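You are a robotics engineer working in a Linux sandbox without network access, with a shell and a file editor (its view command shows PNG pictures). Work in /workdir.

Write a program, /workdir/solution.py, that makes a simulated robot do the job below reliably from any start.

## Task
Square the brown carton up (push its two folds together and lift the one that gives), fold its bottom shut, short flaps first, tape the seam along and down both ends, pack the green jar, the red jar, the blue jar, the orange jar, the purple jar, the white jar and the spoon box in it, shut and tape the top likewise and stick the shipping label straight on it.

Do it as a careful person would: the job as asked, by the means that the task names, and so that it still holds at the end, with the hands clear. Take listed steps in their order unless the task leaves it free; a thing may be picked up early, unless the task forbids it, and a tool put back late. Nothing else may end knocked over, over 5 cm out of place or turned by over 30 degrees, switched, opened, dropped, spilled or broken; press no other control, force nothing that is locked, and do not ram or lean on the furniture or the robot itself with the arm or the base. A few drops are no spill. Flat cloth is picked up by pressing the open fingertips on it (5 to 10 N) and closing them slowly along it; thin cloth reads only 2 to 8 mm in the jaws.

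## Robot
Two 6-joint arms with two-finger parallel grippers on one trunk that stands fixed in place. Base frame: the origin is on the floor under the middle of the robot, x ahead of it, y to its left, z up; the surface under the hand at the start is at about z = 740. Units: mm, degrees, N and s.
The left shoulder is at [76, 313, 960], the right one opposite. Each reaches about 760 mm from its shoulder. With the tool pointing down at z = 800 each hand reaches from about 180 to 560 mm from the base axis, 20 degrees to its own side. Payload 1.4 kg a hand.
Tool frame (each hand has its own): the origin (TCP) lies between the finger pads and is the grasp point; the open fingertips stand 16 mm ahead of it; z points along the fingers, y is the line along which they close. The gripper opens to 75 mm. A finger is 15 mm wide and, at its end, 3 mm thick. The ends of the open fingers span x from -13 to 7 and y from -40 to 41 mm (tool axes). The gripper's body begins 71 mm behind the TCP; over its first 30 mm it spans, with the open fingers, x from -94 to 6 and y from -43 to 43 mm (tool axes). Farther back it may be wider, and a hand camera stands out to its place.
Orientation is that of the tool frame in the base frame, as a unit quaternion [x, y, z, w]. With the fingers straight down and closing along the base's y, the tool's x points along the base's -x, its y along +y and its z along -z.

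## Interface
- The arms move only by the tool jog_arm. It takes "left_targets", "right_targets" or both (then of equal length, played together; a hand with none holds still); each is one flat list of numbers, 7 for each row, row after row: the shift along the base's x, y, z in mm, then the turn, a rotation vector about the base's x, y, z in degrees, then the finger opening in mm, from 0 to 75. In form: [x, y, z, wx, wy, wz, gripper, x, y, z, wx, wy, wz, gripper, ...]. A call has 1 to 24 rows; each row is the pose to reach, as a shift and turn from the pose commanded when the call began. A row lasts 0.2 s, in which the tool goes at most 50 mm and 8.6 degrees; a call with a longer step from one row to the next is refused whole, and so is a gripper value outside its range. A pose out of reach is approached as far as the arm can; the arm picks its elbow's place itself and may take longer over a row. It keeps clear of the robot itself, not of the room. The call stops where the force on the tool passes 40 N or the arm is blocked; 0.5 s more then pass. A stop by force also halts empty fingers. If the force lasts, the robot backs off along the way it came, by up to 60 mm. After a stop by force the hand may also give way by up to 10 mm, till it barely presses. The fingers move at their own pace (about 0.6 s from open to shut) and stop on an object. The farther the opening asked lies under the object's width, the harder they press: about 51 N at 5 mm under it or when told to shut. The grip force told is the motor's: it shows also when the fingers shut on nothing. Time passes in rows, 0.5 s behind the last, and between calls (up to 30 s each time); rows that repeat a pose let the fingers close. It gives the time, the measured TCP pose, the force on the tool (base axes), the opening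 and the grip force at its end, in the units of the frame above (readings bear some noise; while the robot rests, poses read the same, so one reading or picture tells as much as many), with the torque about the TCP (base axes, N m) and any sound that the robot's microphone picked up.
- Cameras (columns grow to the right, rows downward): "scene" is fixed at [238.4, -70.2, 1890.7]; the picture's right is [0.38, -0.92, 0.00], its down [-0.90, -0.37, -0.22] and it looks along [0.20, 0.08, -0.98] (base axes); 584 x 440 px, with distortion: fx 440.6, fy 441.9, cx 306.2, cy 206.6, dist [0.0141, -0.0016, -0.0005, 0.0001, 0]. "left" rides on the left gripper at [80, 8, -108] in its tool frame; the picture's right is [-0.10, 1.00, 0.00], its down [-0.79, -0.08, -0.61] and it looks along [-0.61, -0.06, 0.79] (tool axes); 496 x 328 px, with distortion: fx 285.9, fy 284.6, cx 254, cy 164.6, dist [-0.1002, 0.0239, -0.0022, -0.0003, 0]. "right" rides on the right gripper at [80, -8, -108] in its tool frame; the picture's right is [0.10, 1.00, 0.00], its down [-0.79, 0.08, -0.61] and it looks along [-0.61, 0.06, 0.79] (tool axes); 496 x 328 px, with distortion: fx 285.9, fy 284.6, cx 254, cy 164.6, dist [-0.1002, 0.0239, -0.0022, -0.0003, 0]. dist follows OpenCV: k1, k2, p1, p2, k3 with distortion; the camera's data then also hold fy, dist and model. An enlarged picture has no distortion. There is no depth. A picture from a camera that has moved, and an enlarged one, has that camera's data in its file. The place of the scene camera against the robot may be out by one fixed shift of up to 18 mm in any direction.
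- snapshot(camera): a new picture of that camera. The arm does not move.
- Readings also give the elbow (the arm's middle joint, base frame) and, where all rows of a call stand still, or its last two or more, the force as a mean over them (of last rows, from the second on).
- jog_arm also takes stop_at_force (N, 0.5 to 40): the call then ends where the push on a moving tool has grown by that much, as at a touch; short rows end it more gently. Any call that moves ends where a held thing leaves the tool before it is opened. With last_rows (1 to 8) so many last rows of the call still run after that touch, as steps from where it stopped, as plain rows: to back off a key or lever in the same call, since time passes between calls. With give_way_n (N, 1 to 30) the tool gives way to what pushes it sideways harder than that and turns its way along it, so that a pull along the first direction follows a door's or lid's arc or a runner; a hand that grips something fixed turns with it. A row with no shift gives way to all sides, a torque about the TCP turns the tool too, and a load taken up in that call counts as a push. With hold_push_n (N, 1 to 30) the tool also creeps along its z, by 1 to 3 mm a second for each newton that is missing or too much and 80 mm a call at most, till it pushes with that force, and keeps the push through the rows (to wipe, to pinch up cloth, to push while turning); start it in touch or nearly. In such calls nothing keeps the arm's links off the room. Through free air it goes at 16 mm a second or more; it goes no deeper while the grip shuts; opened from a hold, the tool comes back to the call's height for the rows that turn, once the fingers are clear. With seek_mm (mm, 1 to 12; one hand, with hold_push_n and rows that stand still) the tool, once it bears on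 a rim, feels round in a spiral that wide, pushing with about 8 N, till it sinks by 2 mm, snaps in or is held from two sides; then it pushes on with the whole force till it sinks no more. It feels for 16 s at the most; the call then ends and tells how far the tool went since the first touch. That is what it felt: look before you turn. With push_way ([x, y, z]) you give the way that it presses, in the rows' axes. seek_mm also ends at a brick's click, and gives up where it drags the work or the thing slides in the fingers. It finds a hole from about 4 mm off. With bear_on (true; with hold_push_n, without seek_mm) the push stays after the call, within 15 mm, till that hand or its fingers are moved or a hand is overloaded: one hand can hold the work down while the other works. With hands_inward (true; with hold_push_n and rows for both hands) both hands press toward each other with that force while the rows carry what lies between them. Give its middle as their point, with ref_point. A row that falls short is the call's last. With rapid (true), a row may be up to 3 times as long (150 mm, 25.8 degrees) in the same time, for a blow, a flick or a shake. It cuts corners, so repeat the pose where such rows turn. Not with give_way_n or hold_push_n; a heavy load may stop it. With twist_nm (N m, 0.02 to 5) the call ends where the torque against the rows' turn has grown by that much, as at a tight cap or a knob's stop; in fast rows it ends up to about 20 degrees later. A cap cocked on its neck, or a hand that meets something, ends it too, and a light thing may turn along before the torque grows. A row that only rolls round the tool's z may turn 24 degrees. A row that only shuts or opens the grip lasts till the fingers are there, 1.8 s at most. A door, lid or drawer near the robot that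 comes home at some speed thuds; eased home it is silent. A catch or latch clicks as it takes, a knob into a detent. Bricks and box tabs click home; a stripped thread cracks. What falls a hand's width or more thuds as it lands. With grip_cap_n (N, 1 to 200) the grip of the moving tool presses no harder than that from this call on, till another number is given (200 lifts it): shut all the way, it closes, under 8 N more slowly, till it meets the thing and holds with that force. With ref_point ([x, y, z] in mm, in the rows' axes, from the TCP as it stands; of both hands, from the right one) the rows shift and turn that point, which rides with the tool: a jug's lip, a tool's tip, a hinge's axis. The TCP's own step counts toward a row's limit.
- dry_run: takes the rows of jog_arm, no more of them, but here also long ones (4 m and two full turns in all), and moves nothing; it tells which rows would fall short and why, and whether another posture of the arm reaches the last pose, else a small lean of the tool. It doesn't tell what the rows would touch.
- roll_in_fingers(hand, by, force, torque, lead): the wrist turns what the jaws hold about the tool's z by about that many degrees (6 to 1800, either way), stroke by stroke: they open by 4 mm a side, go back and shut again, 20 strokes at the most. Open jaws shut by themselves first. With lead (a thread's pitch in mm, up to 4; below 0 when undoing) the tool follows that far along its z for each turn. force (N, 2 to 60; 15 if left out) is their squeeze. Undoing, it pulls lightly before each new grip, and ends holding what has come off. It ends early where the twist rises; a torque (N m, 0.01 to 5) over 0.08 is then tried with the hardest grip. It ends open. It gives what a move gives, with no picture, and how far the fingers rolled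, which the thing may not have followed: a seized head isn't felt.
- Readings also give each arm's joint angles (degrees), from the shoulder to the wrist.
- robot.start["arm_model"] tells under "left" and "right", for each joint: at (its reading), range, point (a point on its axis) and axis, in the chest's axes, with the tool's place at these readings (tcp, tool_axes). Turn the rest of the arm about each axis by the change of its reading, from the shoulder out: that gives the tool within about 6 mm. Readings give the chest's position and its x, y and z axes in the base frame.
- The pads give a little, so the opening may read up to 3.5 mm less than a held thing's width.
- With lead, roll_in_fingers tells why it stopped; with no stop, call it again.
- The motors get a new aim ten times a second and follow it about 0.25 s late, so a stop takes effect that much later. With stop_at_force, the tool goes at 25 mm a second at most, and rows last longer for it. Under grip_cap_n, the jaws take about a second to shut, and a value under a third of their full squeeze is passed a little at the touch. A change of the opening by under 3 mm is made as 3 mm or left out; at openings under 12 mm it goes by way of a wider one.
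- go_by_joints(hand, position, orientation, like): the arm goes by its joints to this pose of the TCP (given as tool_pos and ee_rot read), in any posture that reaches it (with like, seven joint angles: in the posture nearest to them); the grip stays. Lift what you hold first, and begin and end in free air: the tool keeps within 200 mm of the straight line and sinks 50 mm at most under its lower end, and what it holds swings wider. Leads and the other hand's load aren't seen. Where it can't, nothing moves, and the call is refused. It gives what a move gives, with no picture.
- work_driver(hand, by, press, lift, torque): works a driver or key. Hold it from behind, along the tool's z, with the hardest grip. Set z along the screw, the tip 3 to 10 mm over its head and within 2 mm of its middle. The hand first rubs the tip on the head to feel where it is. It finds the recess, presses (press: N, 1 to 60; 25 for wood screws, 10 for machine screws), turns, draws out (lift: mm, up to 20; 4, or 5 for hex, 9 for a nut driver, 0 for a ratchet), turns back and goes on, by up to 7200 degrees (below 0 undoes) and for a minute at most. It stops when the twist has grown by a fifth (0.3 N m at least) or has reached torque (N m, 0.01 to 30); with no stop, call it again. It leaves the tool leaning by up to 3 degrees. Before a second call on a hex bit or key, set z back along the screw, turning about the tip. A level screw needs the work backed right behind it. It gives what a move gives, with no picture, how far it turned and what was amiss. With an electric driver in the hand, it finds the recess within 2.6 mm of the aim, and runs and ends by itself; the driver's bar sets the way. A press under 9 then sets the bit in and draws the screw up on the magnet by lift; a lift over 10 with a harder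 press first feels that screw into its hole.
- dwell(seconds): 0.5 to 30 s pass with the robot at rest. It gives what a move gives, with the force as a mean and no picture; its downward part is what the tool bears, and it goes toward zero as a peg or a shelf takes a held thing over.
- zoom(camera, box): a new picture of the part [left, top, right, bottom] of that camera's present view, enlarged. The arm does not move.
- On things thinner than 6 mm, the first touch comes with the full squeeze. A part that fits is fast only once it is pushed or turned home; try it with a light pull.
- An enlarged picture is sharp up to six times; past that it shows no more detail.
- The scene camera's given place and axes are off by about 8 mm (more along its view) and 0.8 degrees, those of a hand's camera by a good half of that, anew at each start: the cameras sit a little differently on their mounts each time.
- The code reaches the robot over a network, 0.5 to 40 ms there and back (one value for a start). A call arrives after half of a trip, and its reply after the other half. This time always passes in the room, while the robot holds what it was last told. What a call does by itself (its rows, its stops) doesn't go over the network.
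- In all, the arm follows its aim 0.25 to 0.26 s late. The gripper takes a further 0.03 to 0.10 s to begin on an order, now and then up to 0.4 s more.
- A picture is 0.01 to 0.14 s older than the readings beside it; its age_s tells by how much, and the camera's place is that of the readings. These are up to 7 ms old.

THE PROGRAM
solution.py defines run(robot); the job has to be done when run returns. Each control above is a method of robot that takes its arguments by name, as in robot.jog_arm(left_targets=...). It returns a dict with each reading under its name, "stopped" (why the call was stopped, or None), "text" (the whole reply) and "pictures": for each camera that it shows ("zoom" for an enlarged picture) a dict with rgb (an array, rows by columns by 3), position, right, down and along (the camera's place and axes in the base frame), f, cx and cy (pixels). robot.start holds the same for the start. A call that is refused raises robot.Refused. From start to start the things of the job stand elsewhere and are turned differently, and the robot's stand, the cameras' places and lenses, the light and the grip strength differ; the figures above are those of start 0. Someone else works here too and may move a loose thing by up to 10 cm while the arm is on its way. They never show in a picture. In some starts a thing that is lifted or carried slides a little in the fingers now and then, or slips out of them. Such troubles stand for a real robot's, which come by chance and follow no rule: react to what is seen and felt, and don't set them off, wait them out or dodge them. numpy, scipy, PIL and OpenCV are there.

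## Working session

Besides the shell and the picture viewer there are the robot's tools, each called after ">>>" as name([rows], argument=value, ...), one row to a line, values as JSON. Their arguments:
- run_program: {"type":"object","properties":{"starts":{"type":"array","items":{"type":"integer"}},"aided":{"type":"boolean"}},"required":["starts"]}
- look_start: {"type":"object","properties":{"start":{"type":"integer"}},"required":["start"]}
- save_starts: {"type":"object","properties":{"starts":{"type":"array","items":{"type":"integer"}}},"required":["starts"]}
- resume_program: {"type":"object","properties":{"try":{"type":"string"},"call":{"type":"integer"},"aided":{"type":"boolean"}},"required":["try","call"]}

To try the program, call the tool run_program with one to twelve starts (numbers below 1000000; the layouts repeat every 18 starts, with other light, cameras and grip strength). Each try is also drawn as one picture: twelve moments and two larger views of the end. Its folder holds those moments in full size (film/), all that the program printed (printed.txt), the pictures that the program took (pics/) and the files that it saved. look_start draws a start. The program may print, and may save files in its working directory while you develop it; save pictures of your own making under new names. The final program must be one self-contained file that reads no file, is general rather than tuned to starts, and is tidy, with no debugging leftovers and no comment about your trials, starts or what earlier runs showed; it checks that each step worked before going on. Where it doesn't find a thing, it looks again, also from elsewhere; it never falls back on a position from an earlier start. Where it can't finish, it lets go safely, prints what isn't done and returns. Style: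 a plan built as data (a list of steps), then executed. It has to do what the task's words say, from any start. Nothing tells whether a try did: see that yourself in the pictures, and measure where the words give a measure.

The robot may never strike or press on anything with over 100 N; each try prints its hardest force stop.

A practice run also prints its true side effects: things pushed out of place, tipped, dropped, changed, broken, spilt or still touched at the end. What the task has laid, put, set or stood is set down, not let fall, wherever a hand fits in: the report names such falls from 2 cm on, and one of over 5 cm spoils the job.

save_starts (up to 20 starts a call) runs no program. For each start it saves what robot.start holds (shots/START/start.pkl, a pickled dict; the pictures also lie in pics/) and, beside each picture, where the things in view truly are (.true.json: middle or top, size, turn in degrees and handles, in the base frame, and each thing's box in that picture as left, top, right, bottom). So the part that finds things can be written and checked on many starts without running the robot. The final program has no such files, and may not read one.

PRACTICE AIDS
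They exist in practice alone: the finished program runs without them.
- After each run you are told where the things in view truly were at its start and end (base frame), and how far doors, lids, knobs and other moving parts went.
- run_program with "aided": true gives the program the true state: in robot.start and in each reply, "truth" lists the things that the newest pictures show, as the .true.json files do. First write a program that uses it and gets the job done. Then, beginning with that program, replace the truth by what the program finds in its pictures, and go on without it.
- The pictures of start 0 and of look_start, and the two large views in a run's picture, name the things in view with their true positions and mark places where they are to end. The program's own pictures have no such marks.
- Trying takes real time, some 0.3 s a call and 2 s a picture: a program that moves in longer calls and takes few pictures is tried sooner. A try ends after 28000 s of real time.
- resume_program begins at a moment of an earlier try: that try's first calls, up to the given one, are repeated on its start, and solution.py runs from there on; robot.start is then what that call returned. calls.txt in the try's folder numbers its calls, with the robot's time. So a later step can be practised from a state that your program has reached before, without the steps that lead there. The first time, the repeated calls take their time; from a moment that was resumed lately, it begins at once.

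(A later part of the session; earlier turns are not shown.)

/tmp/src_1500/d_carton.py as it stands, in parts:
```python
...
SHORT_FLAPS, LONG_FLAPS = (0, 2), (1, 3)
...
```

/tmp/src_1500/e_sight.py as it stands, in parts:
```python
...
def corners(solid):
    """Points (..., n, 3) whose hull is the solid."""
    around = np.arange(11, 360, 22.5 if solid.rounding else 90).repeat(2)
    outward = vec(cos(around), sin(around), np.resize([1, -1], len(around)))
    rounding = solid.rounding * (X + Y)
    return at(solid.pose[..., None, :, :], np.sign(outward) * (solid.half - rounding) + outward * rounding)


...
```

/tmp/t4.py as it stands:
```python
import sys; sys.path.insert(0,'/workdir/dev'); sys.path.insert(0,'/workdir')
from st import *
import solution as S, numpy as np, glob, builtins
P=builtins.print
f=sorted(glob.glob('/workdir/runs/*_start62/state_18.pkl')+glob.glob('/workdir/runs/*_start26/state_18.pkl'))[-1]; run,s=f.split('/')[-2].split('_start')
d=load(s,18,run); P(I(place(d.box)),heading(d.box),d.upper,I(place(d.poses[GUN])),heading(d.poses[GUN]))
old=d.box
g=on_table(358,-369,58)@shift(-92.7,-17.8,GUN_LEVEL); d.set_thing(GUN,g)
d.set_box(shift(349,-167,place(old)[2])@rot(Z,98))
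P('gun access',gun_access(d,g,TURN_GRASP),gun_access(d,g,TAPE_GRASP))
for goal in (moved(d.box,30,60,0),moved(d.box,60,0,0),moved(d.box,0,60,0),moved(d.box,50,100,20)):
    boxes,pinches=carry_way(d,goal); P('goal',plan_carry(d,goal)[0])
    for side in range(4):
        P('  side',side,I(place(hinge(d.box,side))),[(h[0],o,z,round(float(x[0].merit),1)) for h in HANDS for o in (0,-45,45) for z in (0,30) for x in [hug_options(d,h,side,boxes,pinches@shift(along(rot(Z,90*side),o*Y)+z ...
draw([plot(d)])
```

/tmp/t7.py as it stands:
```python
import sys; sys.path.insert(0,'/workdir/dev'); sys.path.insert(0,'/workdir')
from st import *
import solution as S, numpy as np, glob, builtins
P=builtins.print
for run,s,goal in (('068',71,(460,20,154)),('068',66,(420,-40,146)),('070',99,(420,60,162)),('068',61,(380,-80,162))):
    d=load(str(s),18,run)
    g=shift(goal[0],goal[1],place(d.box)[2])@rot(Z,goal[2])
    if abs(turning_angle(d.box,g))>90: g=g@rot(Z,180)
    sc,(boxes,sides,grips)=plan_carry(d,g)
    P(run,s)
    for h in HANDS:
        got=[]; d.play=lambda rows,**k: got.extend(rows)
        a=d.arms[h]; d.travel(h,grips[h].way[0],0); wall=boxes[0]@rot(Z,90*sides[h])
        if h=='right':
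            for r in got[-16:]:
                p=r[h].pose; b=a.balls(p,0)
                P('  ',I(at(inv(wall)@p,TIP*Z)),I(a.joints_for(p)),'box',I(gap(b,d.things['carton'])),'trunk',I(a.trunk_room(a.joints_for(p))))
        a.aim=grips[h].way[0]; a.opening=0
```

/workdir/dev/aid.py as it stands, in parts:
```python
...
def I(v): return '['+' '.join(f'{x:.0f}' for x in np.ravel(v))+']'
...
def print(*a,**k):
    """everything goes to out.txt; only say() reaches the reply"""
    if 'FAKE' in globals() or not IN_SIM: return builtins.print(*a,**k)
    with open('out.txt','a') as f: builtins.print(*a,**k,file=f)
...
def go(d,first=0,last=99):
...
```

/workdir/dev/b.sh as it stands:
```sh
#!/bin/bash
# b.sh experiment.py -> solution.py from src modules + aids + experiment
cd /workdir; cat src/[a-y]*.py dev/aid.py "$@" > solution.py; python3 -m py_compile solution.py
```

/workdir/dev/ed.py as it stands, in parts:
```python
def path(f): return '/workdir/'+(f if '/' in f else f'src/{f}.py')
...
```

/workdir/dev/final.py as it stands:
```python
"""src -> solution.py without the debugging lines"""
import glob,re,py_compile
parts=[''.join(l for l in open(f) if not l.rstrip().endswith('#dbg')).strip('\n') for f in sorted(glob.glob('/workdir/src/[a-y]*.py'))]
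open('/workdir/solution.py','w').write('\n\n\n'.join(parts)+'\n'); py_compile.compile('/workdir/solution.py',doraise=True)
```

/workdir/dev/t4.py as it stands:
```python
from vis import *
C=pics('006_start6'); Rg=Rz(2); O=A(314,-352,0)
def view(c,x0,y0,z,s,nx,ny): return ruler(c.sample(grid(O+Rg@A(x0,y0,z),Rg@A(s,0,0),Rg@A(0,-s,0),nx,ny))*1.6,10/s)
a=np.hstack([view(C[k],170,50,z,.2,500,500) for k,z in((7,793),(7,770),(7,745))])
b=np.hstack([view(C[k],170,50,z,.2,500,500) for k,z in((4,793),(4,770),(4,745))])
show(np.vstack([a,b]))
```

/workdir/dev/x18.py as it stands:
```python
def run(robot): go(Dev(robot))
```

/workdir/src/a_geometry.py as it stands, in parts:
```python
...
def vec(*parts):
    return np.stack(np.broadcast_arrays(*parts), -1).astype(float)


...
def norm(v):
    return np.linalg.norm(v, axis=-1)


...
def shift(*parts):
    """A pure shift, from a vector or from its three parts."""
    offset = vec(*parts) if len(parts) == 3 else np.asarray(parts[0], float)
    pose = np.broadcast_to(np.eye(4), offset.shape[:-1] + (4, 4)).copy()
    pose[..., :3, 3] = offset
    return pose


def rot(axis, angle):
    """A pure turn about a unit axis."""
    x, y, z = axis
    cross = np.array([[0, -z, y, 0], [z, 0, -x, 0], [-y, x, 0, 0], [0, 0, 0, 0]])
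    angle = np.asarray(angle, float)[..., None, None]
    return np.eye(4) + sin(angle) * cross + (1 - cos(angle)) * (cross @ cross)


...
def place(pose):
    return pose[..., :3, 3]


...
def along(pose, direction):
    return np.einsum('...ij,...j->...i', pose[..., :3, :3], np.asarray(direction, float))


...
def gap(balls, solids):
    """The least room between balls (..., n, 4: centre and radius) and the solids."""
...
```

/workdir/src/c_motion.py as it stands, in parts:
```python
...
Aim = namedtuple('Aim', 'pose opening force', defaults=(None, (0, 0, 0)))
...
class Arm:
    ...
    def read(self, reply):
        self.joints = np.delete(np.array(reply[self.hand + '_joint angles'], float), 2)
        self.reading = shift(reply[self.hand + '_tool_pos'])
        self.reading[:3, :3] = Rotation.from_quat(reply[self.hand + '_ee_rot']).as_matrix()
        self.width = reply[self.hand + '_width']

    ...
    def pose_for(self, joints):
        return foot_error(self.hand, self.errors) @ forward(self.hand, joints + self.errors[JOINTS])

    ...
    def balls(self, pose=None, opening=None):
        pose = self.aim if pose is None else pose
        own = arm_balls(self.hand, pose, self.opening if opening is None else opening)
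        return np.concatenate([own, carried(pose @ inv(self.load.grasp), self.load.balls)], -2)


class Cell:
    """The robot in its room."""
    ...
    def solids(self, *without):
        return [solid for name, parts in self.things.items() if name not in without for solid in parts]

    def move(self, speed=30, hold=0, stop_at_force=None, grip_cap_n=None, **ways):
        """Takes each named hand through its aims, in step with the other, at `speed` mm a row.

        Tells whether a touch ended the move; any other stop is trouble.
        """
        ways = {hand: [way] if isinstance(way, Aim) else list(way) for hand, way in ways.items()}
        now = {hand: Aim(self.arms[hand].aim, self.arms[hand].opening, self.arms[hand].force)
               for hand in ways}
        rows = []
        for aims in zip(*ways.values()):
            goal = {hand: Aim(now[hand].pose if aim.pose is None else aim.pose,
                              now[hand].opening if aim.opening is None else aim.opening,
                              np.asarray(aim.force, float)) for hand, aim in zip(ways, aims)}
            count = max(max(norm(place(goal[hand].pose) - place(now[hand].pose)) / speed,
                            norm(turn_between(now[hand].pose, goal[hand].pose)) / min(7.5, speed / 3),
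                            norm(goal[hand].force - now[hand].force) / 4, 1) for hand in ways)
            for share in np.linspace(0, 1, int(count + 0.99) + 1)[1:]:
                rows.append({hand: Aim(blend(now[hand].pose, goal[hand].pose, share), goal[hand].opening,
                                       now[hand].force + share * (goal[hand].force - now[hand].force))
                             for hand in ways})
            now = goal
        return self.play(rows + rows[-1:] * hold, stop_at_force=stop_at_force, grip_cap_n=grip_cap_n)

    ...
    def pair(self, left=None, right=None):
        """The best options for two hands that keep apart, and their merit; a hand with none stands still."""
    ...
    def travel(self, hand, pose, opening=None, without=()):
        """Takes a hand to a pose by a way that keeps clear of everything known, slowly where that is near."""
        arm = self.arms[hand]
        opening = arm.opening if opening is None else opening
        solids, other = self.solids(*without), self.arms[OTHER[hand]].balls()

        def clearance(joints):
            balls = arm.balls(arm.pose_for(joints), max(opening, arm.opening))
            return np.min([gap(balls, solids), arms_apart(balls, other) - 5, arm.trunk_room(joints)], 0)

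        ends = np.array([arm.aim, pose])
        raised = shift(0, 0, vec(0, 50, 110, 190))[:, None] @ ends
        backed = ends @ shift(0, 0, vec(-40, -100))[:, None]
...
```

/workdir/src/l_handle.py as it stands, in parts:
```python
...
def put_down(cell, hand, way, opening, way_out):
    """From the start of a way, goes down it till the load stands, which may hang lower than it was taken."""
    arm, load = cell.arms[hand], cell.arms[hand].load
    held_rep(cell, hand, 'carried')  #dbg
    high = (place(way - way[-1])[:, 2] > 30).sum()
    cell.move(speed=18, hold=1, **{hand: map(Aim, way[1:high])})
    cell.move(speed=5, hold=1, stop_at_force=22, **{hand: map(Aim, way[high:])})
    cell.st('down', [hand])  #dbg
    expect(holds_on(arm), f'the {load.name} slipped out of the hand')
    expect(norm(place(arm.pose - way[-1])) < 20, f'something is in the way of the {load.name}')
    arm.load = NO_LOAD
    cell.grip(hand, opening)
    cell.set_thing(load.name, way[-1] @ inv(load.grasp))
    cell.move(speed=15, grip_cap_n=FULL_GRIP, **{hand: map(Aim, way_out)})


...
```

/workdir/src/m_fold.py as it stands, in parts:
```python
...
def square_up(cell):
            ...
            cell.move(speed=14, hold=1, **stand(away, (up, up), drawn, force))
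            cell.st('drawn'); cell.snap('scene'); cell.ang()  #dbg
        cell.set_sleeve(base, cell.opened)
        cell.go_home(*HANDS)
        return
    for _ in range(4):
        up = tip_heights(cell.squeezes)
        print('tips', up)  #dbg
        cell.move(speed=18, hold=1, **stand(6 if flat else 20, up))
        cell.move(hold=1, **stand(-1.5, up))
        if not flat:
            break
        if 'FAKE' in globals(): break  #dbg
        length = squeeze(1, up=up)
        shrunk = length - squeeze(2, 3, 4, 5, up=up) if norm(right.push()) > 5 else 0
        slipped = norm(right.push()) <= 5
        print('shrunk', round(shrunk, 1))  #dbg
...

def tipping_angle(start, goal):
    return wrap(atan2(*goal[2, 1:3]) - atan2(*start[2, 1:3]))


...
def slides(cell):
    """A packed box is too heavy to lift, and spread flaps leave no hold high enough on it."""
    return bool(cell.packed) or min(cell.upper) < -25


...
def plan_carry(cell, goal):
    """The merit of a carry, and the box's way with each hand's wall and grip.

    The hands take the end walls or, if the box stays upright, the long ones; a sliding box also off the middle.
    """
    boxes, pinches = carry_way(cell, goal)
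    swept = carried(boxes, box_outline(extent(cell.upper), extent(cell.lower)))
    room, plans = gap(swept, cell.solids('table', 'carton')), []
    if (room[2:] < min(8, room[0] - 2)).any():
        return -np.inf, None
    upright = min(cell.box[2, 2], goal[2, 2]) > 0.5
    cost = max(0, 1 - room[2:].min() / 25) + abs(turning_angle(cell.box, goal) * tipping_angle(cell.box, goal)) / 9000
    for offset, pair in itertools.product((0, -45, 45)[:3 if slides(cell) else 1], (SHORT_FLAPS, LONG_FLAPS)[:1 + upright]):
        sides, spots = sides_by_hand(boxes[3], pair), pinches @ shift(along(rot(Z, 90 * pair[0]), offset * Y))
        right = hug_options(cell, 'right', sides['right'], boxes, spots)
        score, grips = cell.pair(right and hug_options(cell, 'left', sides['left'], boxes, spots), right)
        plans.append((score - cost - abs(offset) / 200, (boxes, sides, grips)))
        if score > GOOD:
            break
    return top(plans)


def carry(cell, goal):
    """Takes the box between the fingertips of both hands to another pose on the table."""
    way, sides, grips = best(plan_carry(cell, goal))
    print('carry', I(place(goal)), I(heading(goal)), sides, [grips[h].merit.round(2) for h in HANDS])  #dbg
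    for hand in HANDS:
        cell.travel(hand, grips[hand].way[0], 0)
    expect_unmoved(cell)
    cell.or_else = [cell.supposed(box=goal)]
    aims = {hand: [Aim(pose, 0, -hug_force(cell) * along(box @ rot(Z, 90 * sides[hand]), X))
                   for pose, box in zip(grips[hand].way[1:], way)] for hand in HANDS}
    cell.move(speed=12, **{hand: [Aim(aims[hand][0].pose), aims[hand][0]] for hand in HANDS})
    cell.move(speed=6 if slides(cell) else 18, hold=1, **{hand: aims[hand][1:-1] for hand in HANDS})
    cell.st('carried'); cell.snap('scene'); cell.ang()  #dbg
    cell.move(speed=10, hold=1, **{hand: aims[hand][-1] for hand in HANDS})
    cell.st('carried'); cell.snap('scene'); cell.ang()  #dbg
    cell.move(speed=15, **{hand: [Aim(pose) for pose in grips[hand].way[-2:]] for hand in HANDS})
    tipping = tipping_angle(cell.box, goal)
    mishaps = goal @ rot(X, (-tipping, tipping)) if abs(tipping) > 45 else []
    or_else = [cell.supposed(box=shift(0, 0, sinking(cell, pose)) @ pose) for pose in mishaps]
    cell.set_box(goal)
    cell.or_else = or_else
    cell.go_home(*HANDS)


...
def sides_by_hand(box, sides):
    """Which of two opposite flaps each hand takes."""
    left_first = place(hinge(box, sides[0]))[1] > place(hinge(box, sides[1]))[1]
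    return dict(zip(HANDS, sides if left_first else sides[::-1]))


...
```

```bash
cd /workdir; cat > /tmp/e.py <<'E'
import sys; sys.path.insert(0,'/workdir/dev'); from ed import *
sub('m_fold',"cell.move(speed=6 if slides(cell) else 18, hold=1,","cell.move(speed=18, hold=1,")
sub('c_motion',"balls = arm.balls(arm.pose_for(joints), max(opening, arm.opening))","balls = arm.balls(arm.pose_for(joints), opening)")
sub('c_motion',"""        rows = []
        for a, b in zip(corners, corners[1:]):""","""        rows = [{hand: Aim(arm.aim, opening, np.zeros(3))}] * (2 if opening < arm.opening else 0)
        for a, b in zip(corners, corners[1:]):""")
sub('c_motion','''"""Takes a hand to a pose by a way that keeps clear of everything known, slowly where that is near."""''','''"""Takes a hand to a pose by a way that keeps clear of everything known, slowly where that is near.

        Fingers that are to close do so before it sets out.
        """''')
E
python3 /tmp/e.py; dev/b.sh dev/x18.py; python3 /tmp/t7.py | head -36; grep -n "def held_rep" -A16 dev/aid.py; grep -n "put_down" src/*.py; cat src/o_pack.py
```

```text
068 71
   [8 5 205] [40 -5 129 -7 86 3] box [102] trunk [118]
   [18 0 180] [42 -4 132 -9 88 -3] box [77] trunk [102]
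   [28 -4 156] [45 -3 135 -12 89 -9] box [54] trunk [90]
   [39 -6 134] [47 -1 138 -14 91 -15] box [38] trunk [80]
   [51 -7 114] [49 -0 141 -16 92 -20] box [30] trunk [72]
   [63 -7 97] [51 1 144 -18 94 -25] box [25] trunk [66]
   [73 -7 84] [53 2 146 -20 95 -30] box [21] trunk [62]
   [82 -5 73] [55 3 148 -21 96 -33] box [19] trunk [54]
   [90 -4 63] [56 3 150 -23 97 -37] box [17] trunk [44]
   [99 -2 54] [57 4 152 -24 98 -40] box [20] trunk [32]
   [99 -2 54] [57 4 152 -24 98 -40] box [20] trunk [32]
   [98 -3 41] [57 8 152 -29 98 -40] box [18] trunk [27]
   [97 -3 29] [57 11 153 -33 98 -40] box [17] trunk [22]
   [98 -3 16] [58 15 154 -37 98 -40] box [18] trunk [20]
   [99 -2 4] [58 18 155 -41 98 -40] box [19] trunk [19]
   [99 -2 4] [58 18 155 -41 98 -40] box [19] trunk [19]
068 66
   [188 133 3] [19 11 135 34 81 -35] box [34] trunk [50]
   [172 121 -6] [23 11 137 28 82 -36] box [27] trunk [51]
   [158 110 -12] [26 11 139 22 83 -36] box [22] trunk [50]
   [148 98 -15] [29 11 140 17 83 -37] box [20] trunk [51]
   [138 87 -18] [32 11 141 12 84 -38] box [19] trunk [52]
   [130 74 -19] [34 11 143 8 85 -38] box [19] trunk [54]
   [122 61 -20] [37 11 144 3 85 -39] box [19] trunk [56]
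   [115 48 -19] [39 11 145 -1 86 -39] box [19] trunk [54]
   [110 34 -18] [42 11 146 -6 86 -40] box [20] trunk [53]
   [105 18 -15] [45 11 148 -10 87 -40] box [21] trunk [49]
   [101 3 -12] [47 11 149 -15 88 -41] box [20] trunk [41]
   [99 -11 -8] [50 11 150 -19 88 -41] box [18] trunk [33]
   [98 -25 -4] [52 11 151 -23 89 -42] box [18] trunk [25]
   [98 -38 0] [54 11 152 -27 89 -42] box [18] trunk [17]
   [99 -47 4] [55 11 153 -29 90 -43] box [19] trunk [12]
   [99 -47 4] [55 11 153 -29 90 -43] box [19] trunk [12]
070 99
   [177 345 194] [-1 -3 103 58 89 16] box [290] trunk [110]
83:def held_rep(d,hand,tag):
84-    d.tag=tag; take_view(d,hand); d.tag=''; print(f'[{d.n}] held',tag,held_error(d,hand),'w',d.arms[hand].width)
85-def pack_rep(d):
86-    F=inv(d.gauge@floor(d.box)); print('   packed',' '.join(f"{n[0]}{I(at(F,d.truth[n]['centre']))}t{d.truth[n]['tilt']}{'' if n in d.fresh else '?'}" for n in d.packed),'seen',*[I(place(p)[:2]) for p in d.packed.values()])
87-def label_rep(d,tag,size=260):
88-    d.zoom_at(at(lid(d.box),(0,0,20)),size); t=d.truth['shipping label']; print(tag,I(at(inv(lid(d.box)),t['centre'])),round(wrap(t['yaw']-90-heading(d.box),180)),t['tilt'],t['foot_top_z'],'' if t['name'] in d.fresh else 'STALE'); d.ang()
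89-
90-_take_view=take_view; _overview=overview
91-def keep_view(cell,v):
92-    if not IN_SIM: return v
93-    o=dict(v.__dict__,n=cell.n,truth={k:cell.truth[k] for k in cell.fresh},tag=getattr(cell,'tag',''),arms={h:dict(pose=a.pose,width=a.width,load=a.load,errors=a.errors) for h,a in cell.arms.items()})
94-    o['clear']=cv2.imencode('.png',np.uint8(o['clear']*255))[1]; o['rgb']=cv2.imencode('.png',np.ascontiguousarray(o['rgb']))[1]
95-    o['cell']={k:getattr(cell,k,None) for k in('things','box','upper','lower','sleeve','opened','poses','gauge','table','packed')}
96-    with open('views.pkl','ab') as f: pickle.dump([plain(o)],f)
97-    return v
98-def take_view(cell,hand,pose=None): return keep_view(cell,_take_view(cell,hand,pose))
99-def overview(cell): return keep_view(cell,_overview(cell))
src/l_handle.py:26:def put_down(cell, hand, way, opening, way_out):
src/l_handle.py:47:        put_down(cell, hand, load.way, load.opening, load.way[-2::-1])
src/n_tape.py:84:    put_down(cell, 'right', way, 50, way[:1])
src/o_pack.py:195:    put_down(cell, hand, put.way, put.opening[0], put.way[-2::-1])
src/o_pack.py:225:    put_down(cell, 'left', put.way[:6], item_width(name) + 5, put.way[6:])
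# ---------------------------------------------------------------------------------------------
# Packing. An item's frame lies in the middle of its foot.
# ---------------------------------------------------------------------------------------------

SPOON_BOX = 'spoon box'
ITEMS = ('green jar', 'red jar', 'blue jar', 'orange jar', 'purple jar', 'white jar', SPOON_BOX)
JAR_RADIUS, JAR_HEIGHT, SPOON_SIZE = 24, 56, vec(115, 34, 32)
FLOOR = -SHORT_WALL / 2
SPOON_BOX_GRIP = 25
# Where each item is lowered into the box and where it is pushed toward, x toward the left hand.
PATTERN = (((60, 10), (88, 27)), ((45, -20), (88, -27)), ((5, 15), (42, 27)), ((-5, -20), (42, -27)),
           ((-38, 15), (-7, 27)), ((-52, -20), (-7, -27)), ((-80, 0), (-67, 0)))


def item_solids(name, pose):
    if name == SPOON_BOX:
        return [block(pose, SPOON_SIZE * vec(-0.5, -0.5, 0), SPOON_SIZE * vec(0.5, 0.5, 1))]
    return [drum(pose, JAR_RADIUS, JAR_HEIGHT)]


def item_balls(name):
    if name == SPOON_BOX:
        return vec(np.linspace(-42, 42, 5), 0, 17, 17)
    return vec(0, 0, vec(24, 36), 24)


def item_width(name):
    return SPOON_SIZE[1] if name == SPOON_BOX else 2 * JAR_RADIUS


def item_height(name):
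    return SPOON_SIZE[2] if name == SPOON_BOX else JAR_HEIGHT


Hold = namedtuple('Hold', 'lean offset depth')


def item_grasp(name, hold, tilt=0):
    """The tool's pose on an item: leaning, off its middle, the pads this deep under its top."""
    return (shift(-hold.offset, 0, item_height(name) - hold.depth) @ rot(X, tilt) @ rot(Y, -hold.lean) @ DOWN
            @ shift(0, 0, 8 - TIP))


def packing_holds(name):
    if name == SPOON_BOX:
        return [Hold(lean, offset, 5) for lean in (-8, 0, 8, 16) for offset in (20, 32, 44)]
    return [Hold(lean, 0, 10) for lean in (-16, -8, 0, 8, 16, 24)]


def moving_holds(name, pose):
    if name == SPOON_BOX:
        return [Hold(lean, offset, 13) for lean in (0, 15, -15, 30, 45) for offset in (0, -35, 35)]
    if lies(pose):
        return [Hold(lean, 0, 12) for lean in (52, 58, 63, -45, 90, -90)]
    return [Hold(lean, 0, 18 - lean / 6) for lean in (0, 15, -15, 30, 42, 52, 58, 63)]


def item_spins(name):
    return range(0, 360, 180 if name == SPOON_BOX else 15)


def item_in_sight(cell, hand, name, pose, tools):
    """Whether the hand's camera has a free line to an item's top from these poses of the tool."""
    return sight_room(cell, hand, place(tools @ cell.arms[hand].mount), at(pose, item_height(name) * Z), name) > 15


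def table_options(cell, hand, name, pose, hold, taking=True):
    """Ways down to an item's place on the table, and back up. The jaws straighten a skew spoon box."""
    slack = (0, -12, 12, -25, 25) if name == SPOON_BOX and taking else (0,)
    c = choices(spin=item_spins(name), opening=(75, item_width(name) + 14), slant=(0, 0.6), skew=slack,
                tilt=slack if hold.depth > 10 else (0,))
    away = unit((place(pose) - WORK) * (X + Y))
    lifts = shift(vec(85, 45, 15, 0)[:, None] * (Z + c.slant[..., None] * away))
    offset = shift(-hold.offset, 0, 0)
    poses = lifts @ pose @ rot(Z, c.spin) @ offset @ rot(Z, c.skew) @ inv(offset) @ item_grasp(name, hold, c.tilt)
    own = gap(carried(lifts[:, :2] @ pose, item_balls(name)), cell.solids('table', name)).min(-1)
    hidden = ~item_in_sight(cell, hand, name, pose, poses[:, 0])
    cost = (75 - c.opening) / 60 * (1 + np.abs(c.skew)) + (np.abs(c.skew) + np.abs(c.tilt)) / 40 + c.slant / 4
    return cell.options(hand, poses, c.opening, np.where(own > 0, cost.ravel() + hidden / 8, np.inf), without=[name])


def reach_merit(cell, name):
    """The merit of getting hold of an item once those before it are packed; the right hand would have to hand it on."""
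    then, record = cell.supposed(ITEMS[:ITEMS.index(name)]), -np.inf
    for hand, hold in itertools.product(HANDS, moving_holds(name, cell.poses[name])):
        if record < FAIR:
            for option in table_options(then, hand, name, cell.poses[name], hold)[:1]:
                record = max(record, min(option.merit, FAIR) - (hand == 'right'))
    return record + 1


def movable(cell):
    """The goods on the table that a hand can get hold of, the nearest to the work first."""
    return [name for name in loose(cell) if any(table_options(cell, hand, name, cell.poses[name], hold)
                                                for hand in HANDS for hold in moving_holds(name, cell.poses[name]))]


def floor(box):
    """The frame in the middle of the box's floor, x toward the left hand."""
    return box @ rot(Z, 90 * sides_by_hand(box, SHORT_FLAPS)['left']) @ shift(0, 0, FLOOR)


def planned_seat(name):
    """Where an item should come to stand on the box's floor, which is a little short of where it is pushed toward."""
    x, y = PATTERN[ITEMS.index(name)][1]
    return shift(x - 3.5, y, 0) @ rot(Z, 90)


def packed_pose(cell, name):
    return floor(cell.box) @ cell.packed.get(name, planned_seat(name))


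def pack_options(cell, name, hold):
    """Ways for the left hand to lower an item into the box and slide it to its place, nudging its neighbours along."""
    c = choices(spin=item_spins(name), tilt=(0, -9, 9), back=(0, -8, 12, 25))
    (x, y), end = PATTERN[ITEMS.index(name)]
    stops = np.array([(60, 0, 175), (x, y / 2, 100), (x, y, 50), (x, y, 6), (*end, 6),
                      (*end, 2 * (name == SPOON_BOX)), (*end, 30), (end[0], 0, 90), (60, 0, 150)])
    stops = stops + vec(-c.back * np.isin(range(9), (1, 2, 3)), 0, np.abs(c.tilt) / 3)
    poses = floor(cell.box) @ shift(stops) @ rot(Z, 90 + c.spin) @ item_grasp(name, hold, c.tilt)
    packed = ITEMS[:ITEMS.index(name)]
    inside = [solid for other in packed for solid in item_solids(other, packed_pose(cell, other))]
    nudged = [solid for other in packed for solid in item_solids(other, floor(cell.box) @ shift(3.5, 0, 0) @ planned_seat(other))]
    around = cell.solids('table', name, *packed)
    fingers = carried(poses, finger_balls(item_width(name)))
    own = carried(poses @ inv(item_grasp(name, hold)), item_balls(name))
    free = np.min([gap(carried(poses, HAND_BODY), around + inside).min(-1) + 3, gap(fingers, around).min(-1) + 5,
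                   gap(fingers[:, 3], inside) + 3, gap(own[:, 2:4], around + inside).min(-1) + 1], 0)
    nudge = np.maximum(0, -np.minimum(gap(fingers[:, 5], nudged), 2 * gap(own[:, 5], nudged)))
    merits = merit(joint_room(cell.arms['left'].joints_for(poses)).min(-1), 2 * free) - nudge / 20
    merits = merits - np.ravel(np.abs(c.tilt) / 25 + np.abs(c.back) / 100)
    return [Option(merits[n], n, poses[n], 0) for n in np.argsort(-merits)[:1] if np.isfinite(merits[n])]


def last_look(cell, hand, name, hold, tool):
    """How far an item stands off its place, seen from the hand or else from above; None if it seems to be gone."""
    pose = cell.poses[name]
    if hold.lean < 35 and item_in_sight(cell, hand, name, pose, tool[None]):
        found = item_search(cell, name)([take_view(cell, hand)], pose, 12)
        print('item check', found.sure, place(found.pose - pose))  #dbg
        return place(found.pose - pose) if found.sure and norm(place(found.pose - pose)) < 8 else None
    found = item_search(cell, name)([overview(cell)], pose)
    print('item check above', found.sure, place(found.pose - pose))  #dbg
    return None if found.sure and norm(place(found.pose - pose)) > 18 else 0 * Z


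def take_item(cell, hand, name, hold, option):
    """Picks an item up. A doubt about its place is not raised again once a closer look has cleared it."""
    pose, way = cell.poses[name], option.way
    cell.travel(hand, way[0], option.opening[0])
    if norm(cell.doubted.pop(name, 0 * Z) - place(pose)) > 6:
        off = last_look(cell, hand, name, hold, way[0])
        if off is None:
            cell.doubted[name] = place(pose)
            raise Trouble(f'the {name} is no longer where it was')
        way = shift(off / 2) @ way
    pick_up(cell, hand, Load(name, way, option.opening[0], item_grasp(name, hold), item_width(name), 1.2, 0 * Z,
                             item_balls(name), SPOON_BOX_GRIP if name == SPOON_BOX else FULL_GRIP))


def bare_spots(cell, name):
    """Places of the table for an item, and their costs: it is best away from the work and near the left hand."""
    c = choices(x=range(180, 660, 25), y=range(-300, 600, 25), yaw=range(0, 180, 45 if name == SPOON_BOX else 180))
    spots = on_table(c.x, c.y, c.yaw)[:, 0]
    room = gap(carried(spots, item_balls(name)), cell.solids('table', name))
    costs = (np.abs(norm((place(spots) - BASE['left'])[:, :2]) - 340) / 120 - np.minimum(room, 60) / 25
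             + np.maximum(0, 330 - norm(place(spots) - WORK)) / 70)
    usable = (room > 20) & (cell.inside_table(place(spots)) > 36)
    return spots[usable], costs[usable] / 3


def move_item(cell, name, suits):
    """Stands an item on a bare place of the table whose pose `suits`.

    A fallen jar that points the wrong way to be stood up is only laid down the right way round.
    """
    pose, takes, plans, (spots, costs) = cell.poses[name], [], [], bare_spots(cell, name)
    for hand in HANDS:
        takes += sorted(((take.merit - abs(hold.lean) / 150, hand, hold, take) for hold in moving_holds(name, pose)
                         for take in table_options(cell, hand, name, pose, hold)[:1]), reverse=True)[:3]
    expect(takes, f'the {name} is out of reach', NoRoom)
    if all(abs(hold.lean) == 90 for _, _, hold, _ in takes):
        spots, suits = spots @ rot(Z, 120) @ shift(-JAR_HEIGHT / 2, 0, JAR_RADIUS) @ rot(Y, 90), lies
    for spot, _ in varied(spots, costs):
        score, plan = top((weakest(score, put.merit), (hand, hold, take, put)) for score, hand, hold, take in takes
                          for put in table_options(cell, hand, name, spot, hold, taking=False)[:1])
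        if plan and suits(spot):
            plans.append((score, plan))
        if len(plans) == 3 or top(plans)[0] > GOOD:
            break
    hand, hold, take, put = best(*plans)
    print('move', name, hand, hold, take.merit.round(2), put.merit.round(2), I(place(put.way[-1])))  #dbg
    take_item(cell, hand, name, hold, take)
    cell.travel(hand, put.way[0])
    put_down(cell, hand, put.way, put.opening[0], put.way[-2::-1])
    cell.go_home(hand)
    find_item(cell, name)


def packing_ways(cell, name):
    """The ways into the box for an item, each with its hold, the best first."""
    puts = [(hold, option) for hold in packing_holds(name) for option in pack_options(cell, name, hold)]
    return sorted(puts, key=lambda put: -put[1].merit)[:6]


def plan_pick(cell, name, pose, puts):
    """The best way to take an item from this pose so that it can go in by one of the ways `puts`."""
    return top((weakest(put.merit, take.merit), (hold, take, put))
               for hold, put in puts for take in table_options(cell, 'left', name, pose, hold)[:1])


def pack_item(cell, name):
    """Puts an item in its place in the box, first setting it nearer if need be."""
    puts = packing_ways(cell, name)
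    expect(puts, f'there is no room in the carton for the {name}')
    wanted = min(FAIR, puts[0][1].merit - 0.3)
    for _ in range(1 + lies(cell.poses[name])):
        if plan_pick(cell, name, cell.poses[name], puts)[0] < wanted:
            move_item(cell, name, lambda pose: plan_pick(cell, name, pose, puts)[0] > wanted)
    hold, take, put = best(plan_pick(cell, name, cell.poses[name], puts))
    print('pack', name, hold, take.merit.round(2), put.merit.round(2))  #dbg
    take_item(cell, 'left', name, hold, take)
    cell.travel('left', put.way[0])
    expect_unmoved(cell)
    put_down(cell, 'left', put.way[:6], item_width(name) + 5, put.way[6:])
    cell.go_home('left')


def shows_packed(cell, name):
    """Whether the last views show the item's colour at its place in the box."""
    colour = 'yellow' if name == SPOON_BOX else name.split()[0]
    return colour_share(cell, colour, packed_pose(cell, name) @ shift(0, 0, item_height(name)), 18, 18) > 0.3


def follow_packed(cell):
    """Notes where in the box the last views show the jars."""
    for name in set(cell.packed) - {SPOON_BOX}:
        found = [item_search(cell, name)([view], packed_pose(cell, name), 25) for view in cell.views]
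        seats = [place(inv(floor(cell.box)) @ pose) for pose, sure, *_ in found if sure]
        if seats:
            cell.packed[name] = shift(np.mean(seats, 0))
```

```bash
cd /workdir; cat > /tmp/e.py <<'E'
import sys; sys.path.insert(0,'/workdir/dev'); from ed import *
sub('l_handle','''def put_down(cell, hand, way, opening, way_out):
    """From the start of a way, goes down it till the load stands, which may hang lower than it was taken."""''','''def put_down(cell, hand, way, opening, way_out, slack=42):
    """From the start of a way, goes down it till the load stands, which may have slid down by as much as `slack`."""''')
sub('l_handle',"norm(place(arm.pose - way[-1])) < 20,","norm(place(arm.pose - way[-1])) < slack,")
sub('o_pack',"put.way[6:])","put.way[6:], slack=20)")
E
python3 /tmp/e.py; dev/b.sh dev/x18.py; sed -i 's/for z in (0,30)/for z in (0,15,22,30)/' /tmp/t4.py; python3 /tmp/t4.py | cut -c1-400; cat runs/071_start112/printed.txt runs/071_start121/printed.txt runs/071_start116/printed.txt | cut -c1-150; ls runs | tail -5
```

```text
[393 -42 789] 107.74999999999996 (np.float64(90.0), np.float64(49.0), np.float64(90.0), np.float64(49.0)) [318 -417 769] 52.99999999999999
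gun access -inf -inf
goal -inf
  side 0 [334 -58 831] [('l', 0, 0, 2.2), ('l', 0, 15, 2.2), ('l', 0, 22, 2.2), ('l', 0, 30, 2.2), ('l', -45, 0, 2.2), ('l', -45, 15, 2.2), ('l', -45, 22, 2.2), ('l', -45, 30, 2.2), ('l', 45, 0, 2.2), ('l', 45, 15, 2.2), ('l', 45, 22, 2.2), ('l', 45, 30, 2.2), ('r', 0, 0, 1.6), ('r', 0, 15, 1.6), ('r', 0, 22, 1.7), ('r', 0, 30, 1.8), ('r', -45, 0, 2.1), ('r', -45, 15, 2.1), ('r', -45, 22, 2.1), ('
  side 1 [275 -177 835] []
  side 2 [364 -276 831] [('r', 0, 15, 1.5), ('r', 0, 22, 2.0), ('r', 0, 30, 2.2), ('r', -45, 15, 1.5), ('r', -45, 22, 2.0), ('r', -45, 30, 2.2), ('r', 45, 15, 1.5), ('r', 45, 22, 2.0), ('r', 45, 30, 2.2)]
  side 3 [423 -157 835] []
goal -inf
  side 0 [334 -58 831] [('l', 0, 0, 2.2), ('l', 0, 15, 2.2), ('l', 0, 22, 2.2), ('l', 0, 30, 2.2), ('l', -45, 0, 2.2), ('l', -45, 15, 2.2), ('l', -45, 22, 2.2), ('l', -45, 30, 2.2), ('l', 45, 0, 2.2), ('l', 45, 15, 2.2), ('l', 45, 22, 2.2), ('l', 45, 30, 2.2), ('r', 0, 0, 2.0), ('r', 0, 15, 2.0), ('r', 0, 22, 2.0), ('r', 0, 30, 1.9), ('r', -45, 0, 2.2), ('r', -45, 15, 2.2), ('r', -45, 22, 2.2), ('
  side 1 [275 -177 835] []
  side 2 [364 -276 831] [('r', 0, 15, 1.5), ('r', 0, 22, 2.0), ('r', 0, 30, 2.2), ('r', -45, 15, 1.5), ('r', -45, 22, 2.0), ('r', -45, 30, 2.2), ('r', 45, 15, 1.5), ('r', 45, 22, 2.0), ('r', 45, 30, 2.2)]
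  side 3 [423 -157 835] []
goal -inf
  side 0 [334 -58 831] [('l', 0, 0, 2.2), ('l', 0, 15, 2.2), ('l', 0, 22, 2.2), ('l', 0, 30, 2.2), ('l', -45, 0, 2.2), ('l', -45, 15, 2.2), ('l', -45, 22, 2.2), ('l', -45, 30, 2.2), ('l', 45, 0, 2.2), ('l', 45, 15, 2.2), ('l', 45, 22, 2.2), ('l', 45, 30, 2.2), ('r', 0, 0, 1.7), ('r', 0, 15, 1.7), ('r', 0, 22, 1.7), ('r', 0, 30, 1.8), ('r', -45, 0, 2.1), ('r', -45, 15, 2.1), ('r', -45, 22, 2.1), ('
  side 1 [275 -177 835] []
  side 2 [364 -276 831] [('r', 0, 15, 1.5), ('r', 0, 22, 2.0), ('r', 0, 30, 2.2), ('r', -45, 15, 1.5), ('r', -45, 22, 2.0), ('r', -45, 30, 2.2), ('r', 45, 15, 1.5), ('r', 45, 22, 2.0), ('r', 45, 30, 2.2)]
  side 3 [423 -157 835] [('l', 45, 15, 0.1), ('l', 45, 22, 0.7), ('l', 45, 30, 1.3)]
goal -inf
  side 0 [334 -58 831] [('l', 0, 0, 2.2), ('l', 0, 15, 2.2), ('l', 0, 22, 2.2), ('l', 0, 30, 2.2), ('l', -45, 0, 2.2), ('l', -45, 15, 2.2), ('l', -45, 22, 2.2), ('l', -45, 30, 2.2), ('l', 45, 0, 2.2), ('l', 45, 15, 2.2), ('l', 45, 22, 2.2), ('l', 45, 30, 2.2), ('r', 0, 15, 1.7), ('r', 0, 22, 2.1), ('r', 0, 30, 2.1), ('r', -45, 0, 2.1), ('r', -45, 15, 2.1), ('r', -45, 22, 2.1), ('r', -45, 30, 2.1),
  side 1 [275 -177 835] []
  side 2 [364 -276 831] [('r', 0, 15, 1.5), ('r', 0, 22, 1.9), ('r', 0, 30, 2.2), ('r', -45, 15, 1.5), ('r', -45, 22, 2.0), ('r', -45, 30, 2.2), ('r', 45, 15, 1.4), ('r', 45, 22, 1.9), ('r', 45, 30, 2.2)]
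  side 3 [423 -157 835] [('l', 45, 15, 0.1), ('l', 45, 22, 0.5), ('l', 45, 30, 0.9)]
tape the bottom: something is in the way of the tape gun
tape the bottom: something is in the way of the tape gun
tape the bottom: something is in the way of the tape gun
tape the bottom: something is in the way of the tape gun
tape the bottom: something is in the way of the tape gun
tape the bottom: something is in the way of the tape gun
tape the bottom: something is in the way of the tape gun
tape the bottom: something is in the way of the tape gun
let go: something is in the way of the tape gun
let go: something is in the way of the tape gun
let go: something is in the way of the tape gun
let go: something is in the way of the tape gun
let go: something is in the way of the tape gun
let go: something is in the way of the tape gun
let go: something is in the way of the tape gun
let go: something is in the way of the tape gun
Not done: tape the bottom; turn it right side up; spread the short top flaps; pack the green jar; pack the red jar; pack the blue jar; pack the orange
tape the bottom: there is no room for the hands
tape the top: the tape did not stick
tape the top: something is in the way of the tape gun
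tape the top: something is in the way of the tape gun
tape the top: something is in the way of the tape gun
tape the top: something is in the way of the tape gun
tape the top: something is in the way of the tape gun
tape the top: something is in the way of the tape gun
tape the top: something is in the way of the tape gun
let go: something is in the way of the tape gun
let go: something is in the way of the tape gun
let go: something is in the way of the tape gun
let go: something is in the way of the tape gun
let go: something is in the way of the tape gun
let go: something is in the way of the tape gun
let go: something is in the way of the tape gun
let go: something is in the way of the tape gun
Not done: tape the top; stick the label on; put the tape gun back
pack the orange jar: the orange jar is no longer where it was
tape the top: there is no room for the carton
tape the top: there is no room for the carton
tape the top: there is no room for the carton
tape the top: there is no room for the carton
tape the top: there is no room for the carton
tape the top: there is no room for the carton
tape the top: there is no room for the carton
tape the top: there is no room for the carton
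Not done: tape the top; stick the label on; put the tape gun back
071_start121
071_start125
072_start112
073_start71
074_start71
```

```bash
cd /workdir; cat > /tmp/e.py <<'E'
import sys; sys.path.insert(0,'/workdir/dev'); from ed import *
sub('m_fold','''    for offset, pair in itertools.product((0, -45, 45)[:3 if slides(cell) else 1], (SHORT_FLAPS, LONG_FLAPS)[:1 + upright]):
        sides, spots = sides_by_hand(boxes[3], pair), pinches @ shift(along(rot(Z, 90 * pair[0]), offset * Y))''','''    for offset, pair in itertools.product(HUG_OFFSETS[:None if slides(cell) else 1], (SHORT_FLAPS, LONG_FLAPS)[:1 + upright]):
        sides, spots = sides_by_hand(boxes[3], pair), pinches @ shift(along(rot(Z, 90 * pair[0]), offset))''')
sub('m_fold',"plans.append((score - cost - abs(offset) / 200, (boxes, sides, grips)))","plans.append((score - cost - np.abs(offset) @ vec(0, 1, 5) / 200, (boxes, sides, grips)))")
sub('m_fold',"def tipping_angle(start, goal):","HUG_OFFSETS = (0 * Y, -45 * Y, 45 * Y, 18 * Z)\n\n\ndef tipping_angle(start, goal):")
E
python3 /tmp/e.py; dev/b.sh dev/x18.py; python3 /tmp/t4.py | grep goal; cat dev/off.py | head -70
```

```text
goal 0.07265691477651631
goal -inf
goal 0.30824376780386004
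goal 0.9298187959312567
"""plans the whole job offline from a recorded 'seen' state: no physics, perception assumed right.  off.py START [first [last]]"""
import sys,glob,pickle,os,time,numpy as np
sys.path.insert(0,'/workdir'); import solution as S
start=sys.argv[1]; first=int(sys.argv[2]) if len(sys.argv)>2 else 3; last=int(sys.argv[3]) if len(sys.argv)>3 else 99
os.makedirs(f'/tmp/off{start}',exist_ok=True); os.chdir(f'/tmp/off{start}')
f=f'state_{first}.pkl' if first>3 else (sorted(glob.glob(f'/workdir/runs/*_start{start}/state_3.pkl')) or glob.glob(f'/workdir/runs/058_start{start}/state_seen.pkl'))[-1]
if len(sys.argv)>4: f=glob.glob(f'/workdir/runs/{sys.argv[4]}_start{start}/state_{first}.pkl')[0]
d=object.__new__(S.Dev); d.__dict__.update(S.unplain(pickle.load(open(f,'rb')))); d.log=[]; d.or_else=[]
for a in d.arms.values(): a.stopped=False
if 'items' in d.__dict__:
    d.poses=dict(d.items); d.handled=set(); d.sounds=''; d.poses[S.GUN]=d.gun; d.poses[S.FEEDER]=d.label; d.things[S.GUN]=d.things.pop('gun'); d.things[S.FEEDER]=d.things.pop('feeder'); del d.items
if 'seen' in f: d.flat=d.sleeve; d.bottom_up=False
if not hasattr(d,'taped'):
    d.taped=set(); pts=np.vstack([d.points(n) for n in (S.FEEDER,*S.ITEMS) if n in d.things])[:,:2]
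    d.table=np.array([(pickle.load(open('/workdir/dev/edges.pkl','rb'))[int(start)%18],pts[:,1].min()),pts.max(0)+25]) if first==3 else np.array([(pickle.load(open('/workdir/dev/edges.pkl','rb'))[int(start)%18],d.table[0,1]),d.table[1]+25])
if first==3 and int(start)<18 and not os.path.basename(os.path.dirname(f))>'063':
    grid,m,_=S.unplain(pickle.load(open('/tmp/clut.pkl','rb')))[int(start)]; pa,n=S.ndimage.label(m)
    d.things['clutter']=[S.block(np.eye(4),(*p.min(0)[:2]-5,740),(*p.max(0)[:2]+5,812)) for k in range(n) if len(p:=grid[pa==k+1])>120]
    if start=='11': d.set_thing('red jar',S.on_table(*d.truth['red jar']['centre'][:2]))
d.mishaps=[]; d.squeezes=[]; d.lost=set(); d.doubted={}; d.packed=d.packed or {}; S.Arm.push=lambda a:9*S.Y; S.follow_packed=lambda c:None; d.upper=tuple(d.upper); d.lower=tuple(d.lower)
class Fake:
    class Refused(Exception): pass
    def __init__(s): s.T={h:a.command for h,a in d.arms.items()}; s.r={'t':d.t}; s.jog_arm(**{h+'_targets':[0]*6+[a.opening] for h,a in d.arms.items()})
    def jog_arm(s,**kw):
        for h in S.HANDS:
            if h+'_targets' in kw:
                rows=np.reshape(kw[h+'_targets'],(-1,7)); n=len(rows); r=rows[-1]; T=S.twist([0,0,0,*r[3:6]])@s.T[h]; T[:3,3]=s.T[h][:3,3]+r[:3]; s.T[h]=T; q=S.inverse(h,T)
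                s.r.update({h+'_tool_pos':list(T[:3,3]),h+'_ee_rot':list(S.Rotation.from_matrix(T[:3,:3]).as_quat()),h+'_width':r[6],h+'_joint angles':[*q[:2],0,*q[2:]]})
        s.r.update(t=s.r['t']+.5+.2*n,stopped=None,text='',pictures={}); return dict(s.r)
    def dwell(s,seconds): return dict(s.r,**{h+'_mean force':[0,0,0] for h in S.HANDS})
d.robot=Fake(); S.FAKE=True; S.TRIES=1
def expect(ok,msg,kind=S.Trouble):
    if not ok and ('room' in msg or 'free way' in msg or 'reach' in msg): raise kind(msg)
S.expect=expect; nop=lambda *a,**k:None
S.find_box=lambda c:setattr(c,'or_else',[]); S.expect_unmoved=S.held_rep=S.pack_rep=S.take_view=S.tape_rep=S.label_rep=nop
S.find_sleeve=S.find_item=S.find_label=lambda c,*a:c.go_home(*S.HANDS); S.find_gun=lambda c:c.go_home('right')
S.item_search=S.gun_search=lambda *a:(lambda v,near,r=0:S.Found(near,True)); S.Dev.zoom_at=S.Dev.st=S.Dev.ang=S.Dev.snap=nop; S.Dev.grip=lambda c,h,o,f=None:(S.Cell.grip(c,h,o),np.nan)[1]; S.holds_on=S.tape_shows=S.shows_packed=lambda *a:True; S.label_shows=nop; S.overview=nop; S.Dev.sounds=property(lambda s:'rip snap',nop); S.Dev.catch_up=S.Dev.press=lambda *a,**k:0
S.go(d,first,last)
```

```bash
cd /workdir; python3 - <<'E'
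s=open('dev/off.py').read()
if 'CLOSE' not in s:
    s=s.replace("S.go(d,first,last)","""_tr=S.Cell.travel
def tr(c,hand,pose,opening=None,without=()):
    got=[]; pl=c.play; c.play=lambda rows,**k:(got.extend(rows),pl(rows,**k))[1]
    try: _tr(c,hand,pose,opening,without)
    finally: del c.play
    a=c.arms[hand]; g=S.gap(a.balls(np.array([r[hand].pose for r in got]),got[-1][hand].opening),c.solids(*without))
    if g.min()<4: S.print('CLOSE',hand,sys._getframe(1).f_code.co_name,S.I(g[0]),S.I(g.min()),S.I(g[-1]),g.argmin(),len(g))
S.Cell.travel=tr
S.go(d,first,last)""")
    open('dev/off.py','w').write(s)
E
cat dev/offs.sh dev/offr.sh; time dev/offs.sh "61 62 66 71"; dev/offr.sh | cut -c1-200; grep -h CLOSE /tmp/off61/out.txt /tmp/off62/out.txt /tmp/off66/out.txt /tmp/off71/out.txt /tmp/off{61,62,66,71}.txt 2>/dev/null | sort | uniq -c | sort -k4 | head -60
```

```text
#!/bin/bash
# offs.sh "starts" [first [last]] -> /tmp/offN.txt
cd /workdir; export OMP_NUM_THREADS=1 OPENBLAS_NUM_THREADS=1
echo $1 | tr ' ' '\n' | xargs -P2 -I{} sh -c "python3 dev/off.py {} $2 $3 > /tmp/off{}.txt 2>&1"
#!/bin/bash
for s in $1; do echo -n "$s: "; grep -h "^==\|^stand\|^move\|FAIL\|^done\|CRASH\|Error" /tmp/off$s.txt | sed 's/^== \([0-9]*\).*/@\1/; s/^stand /s/; s/^move \([a-z]*\).*/M\1/' | tr '\n' ' ' | sed 's/\(@[0-9]* \)*\(@[0-9]* \)/\2/g; s/s-inf /s/g' | cut -c1-400; tail -1 /tmp/off$s.txt | sed 's/memory//'; done
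real	6m33.931s
user	10m11.815s
sys	0m7.197s
```

```bash
cd /workdir; dev/offr.sh "61 62 66 71" | cut -c1-300; grep -c "" /tmp/off61.txt; grep -h CLOSE /tmp/off{61,62,66,71}.txt | head
```

```text
61: @4 s1.0 1.0 s1.56 s1.0 1.63 @6 s1.55 @7 s1.0 1.0 s1.69 s1.0 1.55 s1.0 1.65 @8 Mblue @13 Mpurple @17 s1.53 s1.66 1.66 @18 s1.58 @20 done [] 
 141 cpu 227
62: @4 s1.0 1.49 @6 s1.23 @7 s1.0 1.0 s2.15 s1.0 2.12 s1.0 1.63 @12 Morange @15 Mspoon @17 s1.54 s1.66 1.66 @18 s1.65 @20 done [] 
 138 cpu 92
66: @4 s1.0 1.85 @6 s1.25 @7 s1.0 1.0 s2.16 s1.0 1.77 s1.0 1.55 @15 Mspoon @17 s1.25 1.54 s1.66 1.66 @18 s1.71 @20 done [] 
 141 cpu 74
71: @4 s1.0 1.0 s1.84 s1.0 1.65 @6 s1.84 @7 s1.0 1.0 s2.03 s1.0 1.99 s1.0 1.64 @17 s1.28 1.52 s1.66 1.66 @18 s1.45 @19 s1.62 1.87 @20 done [] 
 141 cpu 225
75
```

```bash
cd /workdir; python3 dev/final.py; python3 dev/lint.py | grep -v "unused local"; cp solution.py dev/final_075.py; grep -c dbg solution.py; wc solution.py
```

```text
undefined scored in top
3131 lines; long: 7 cell attrs: []
0
  3131  18713 152542 solution.py
```

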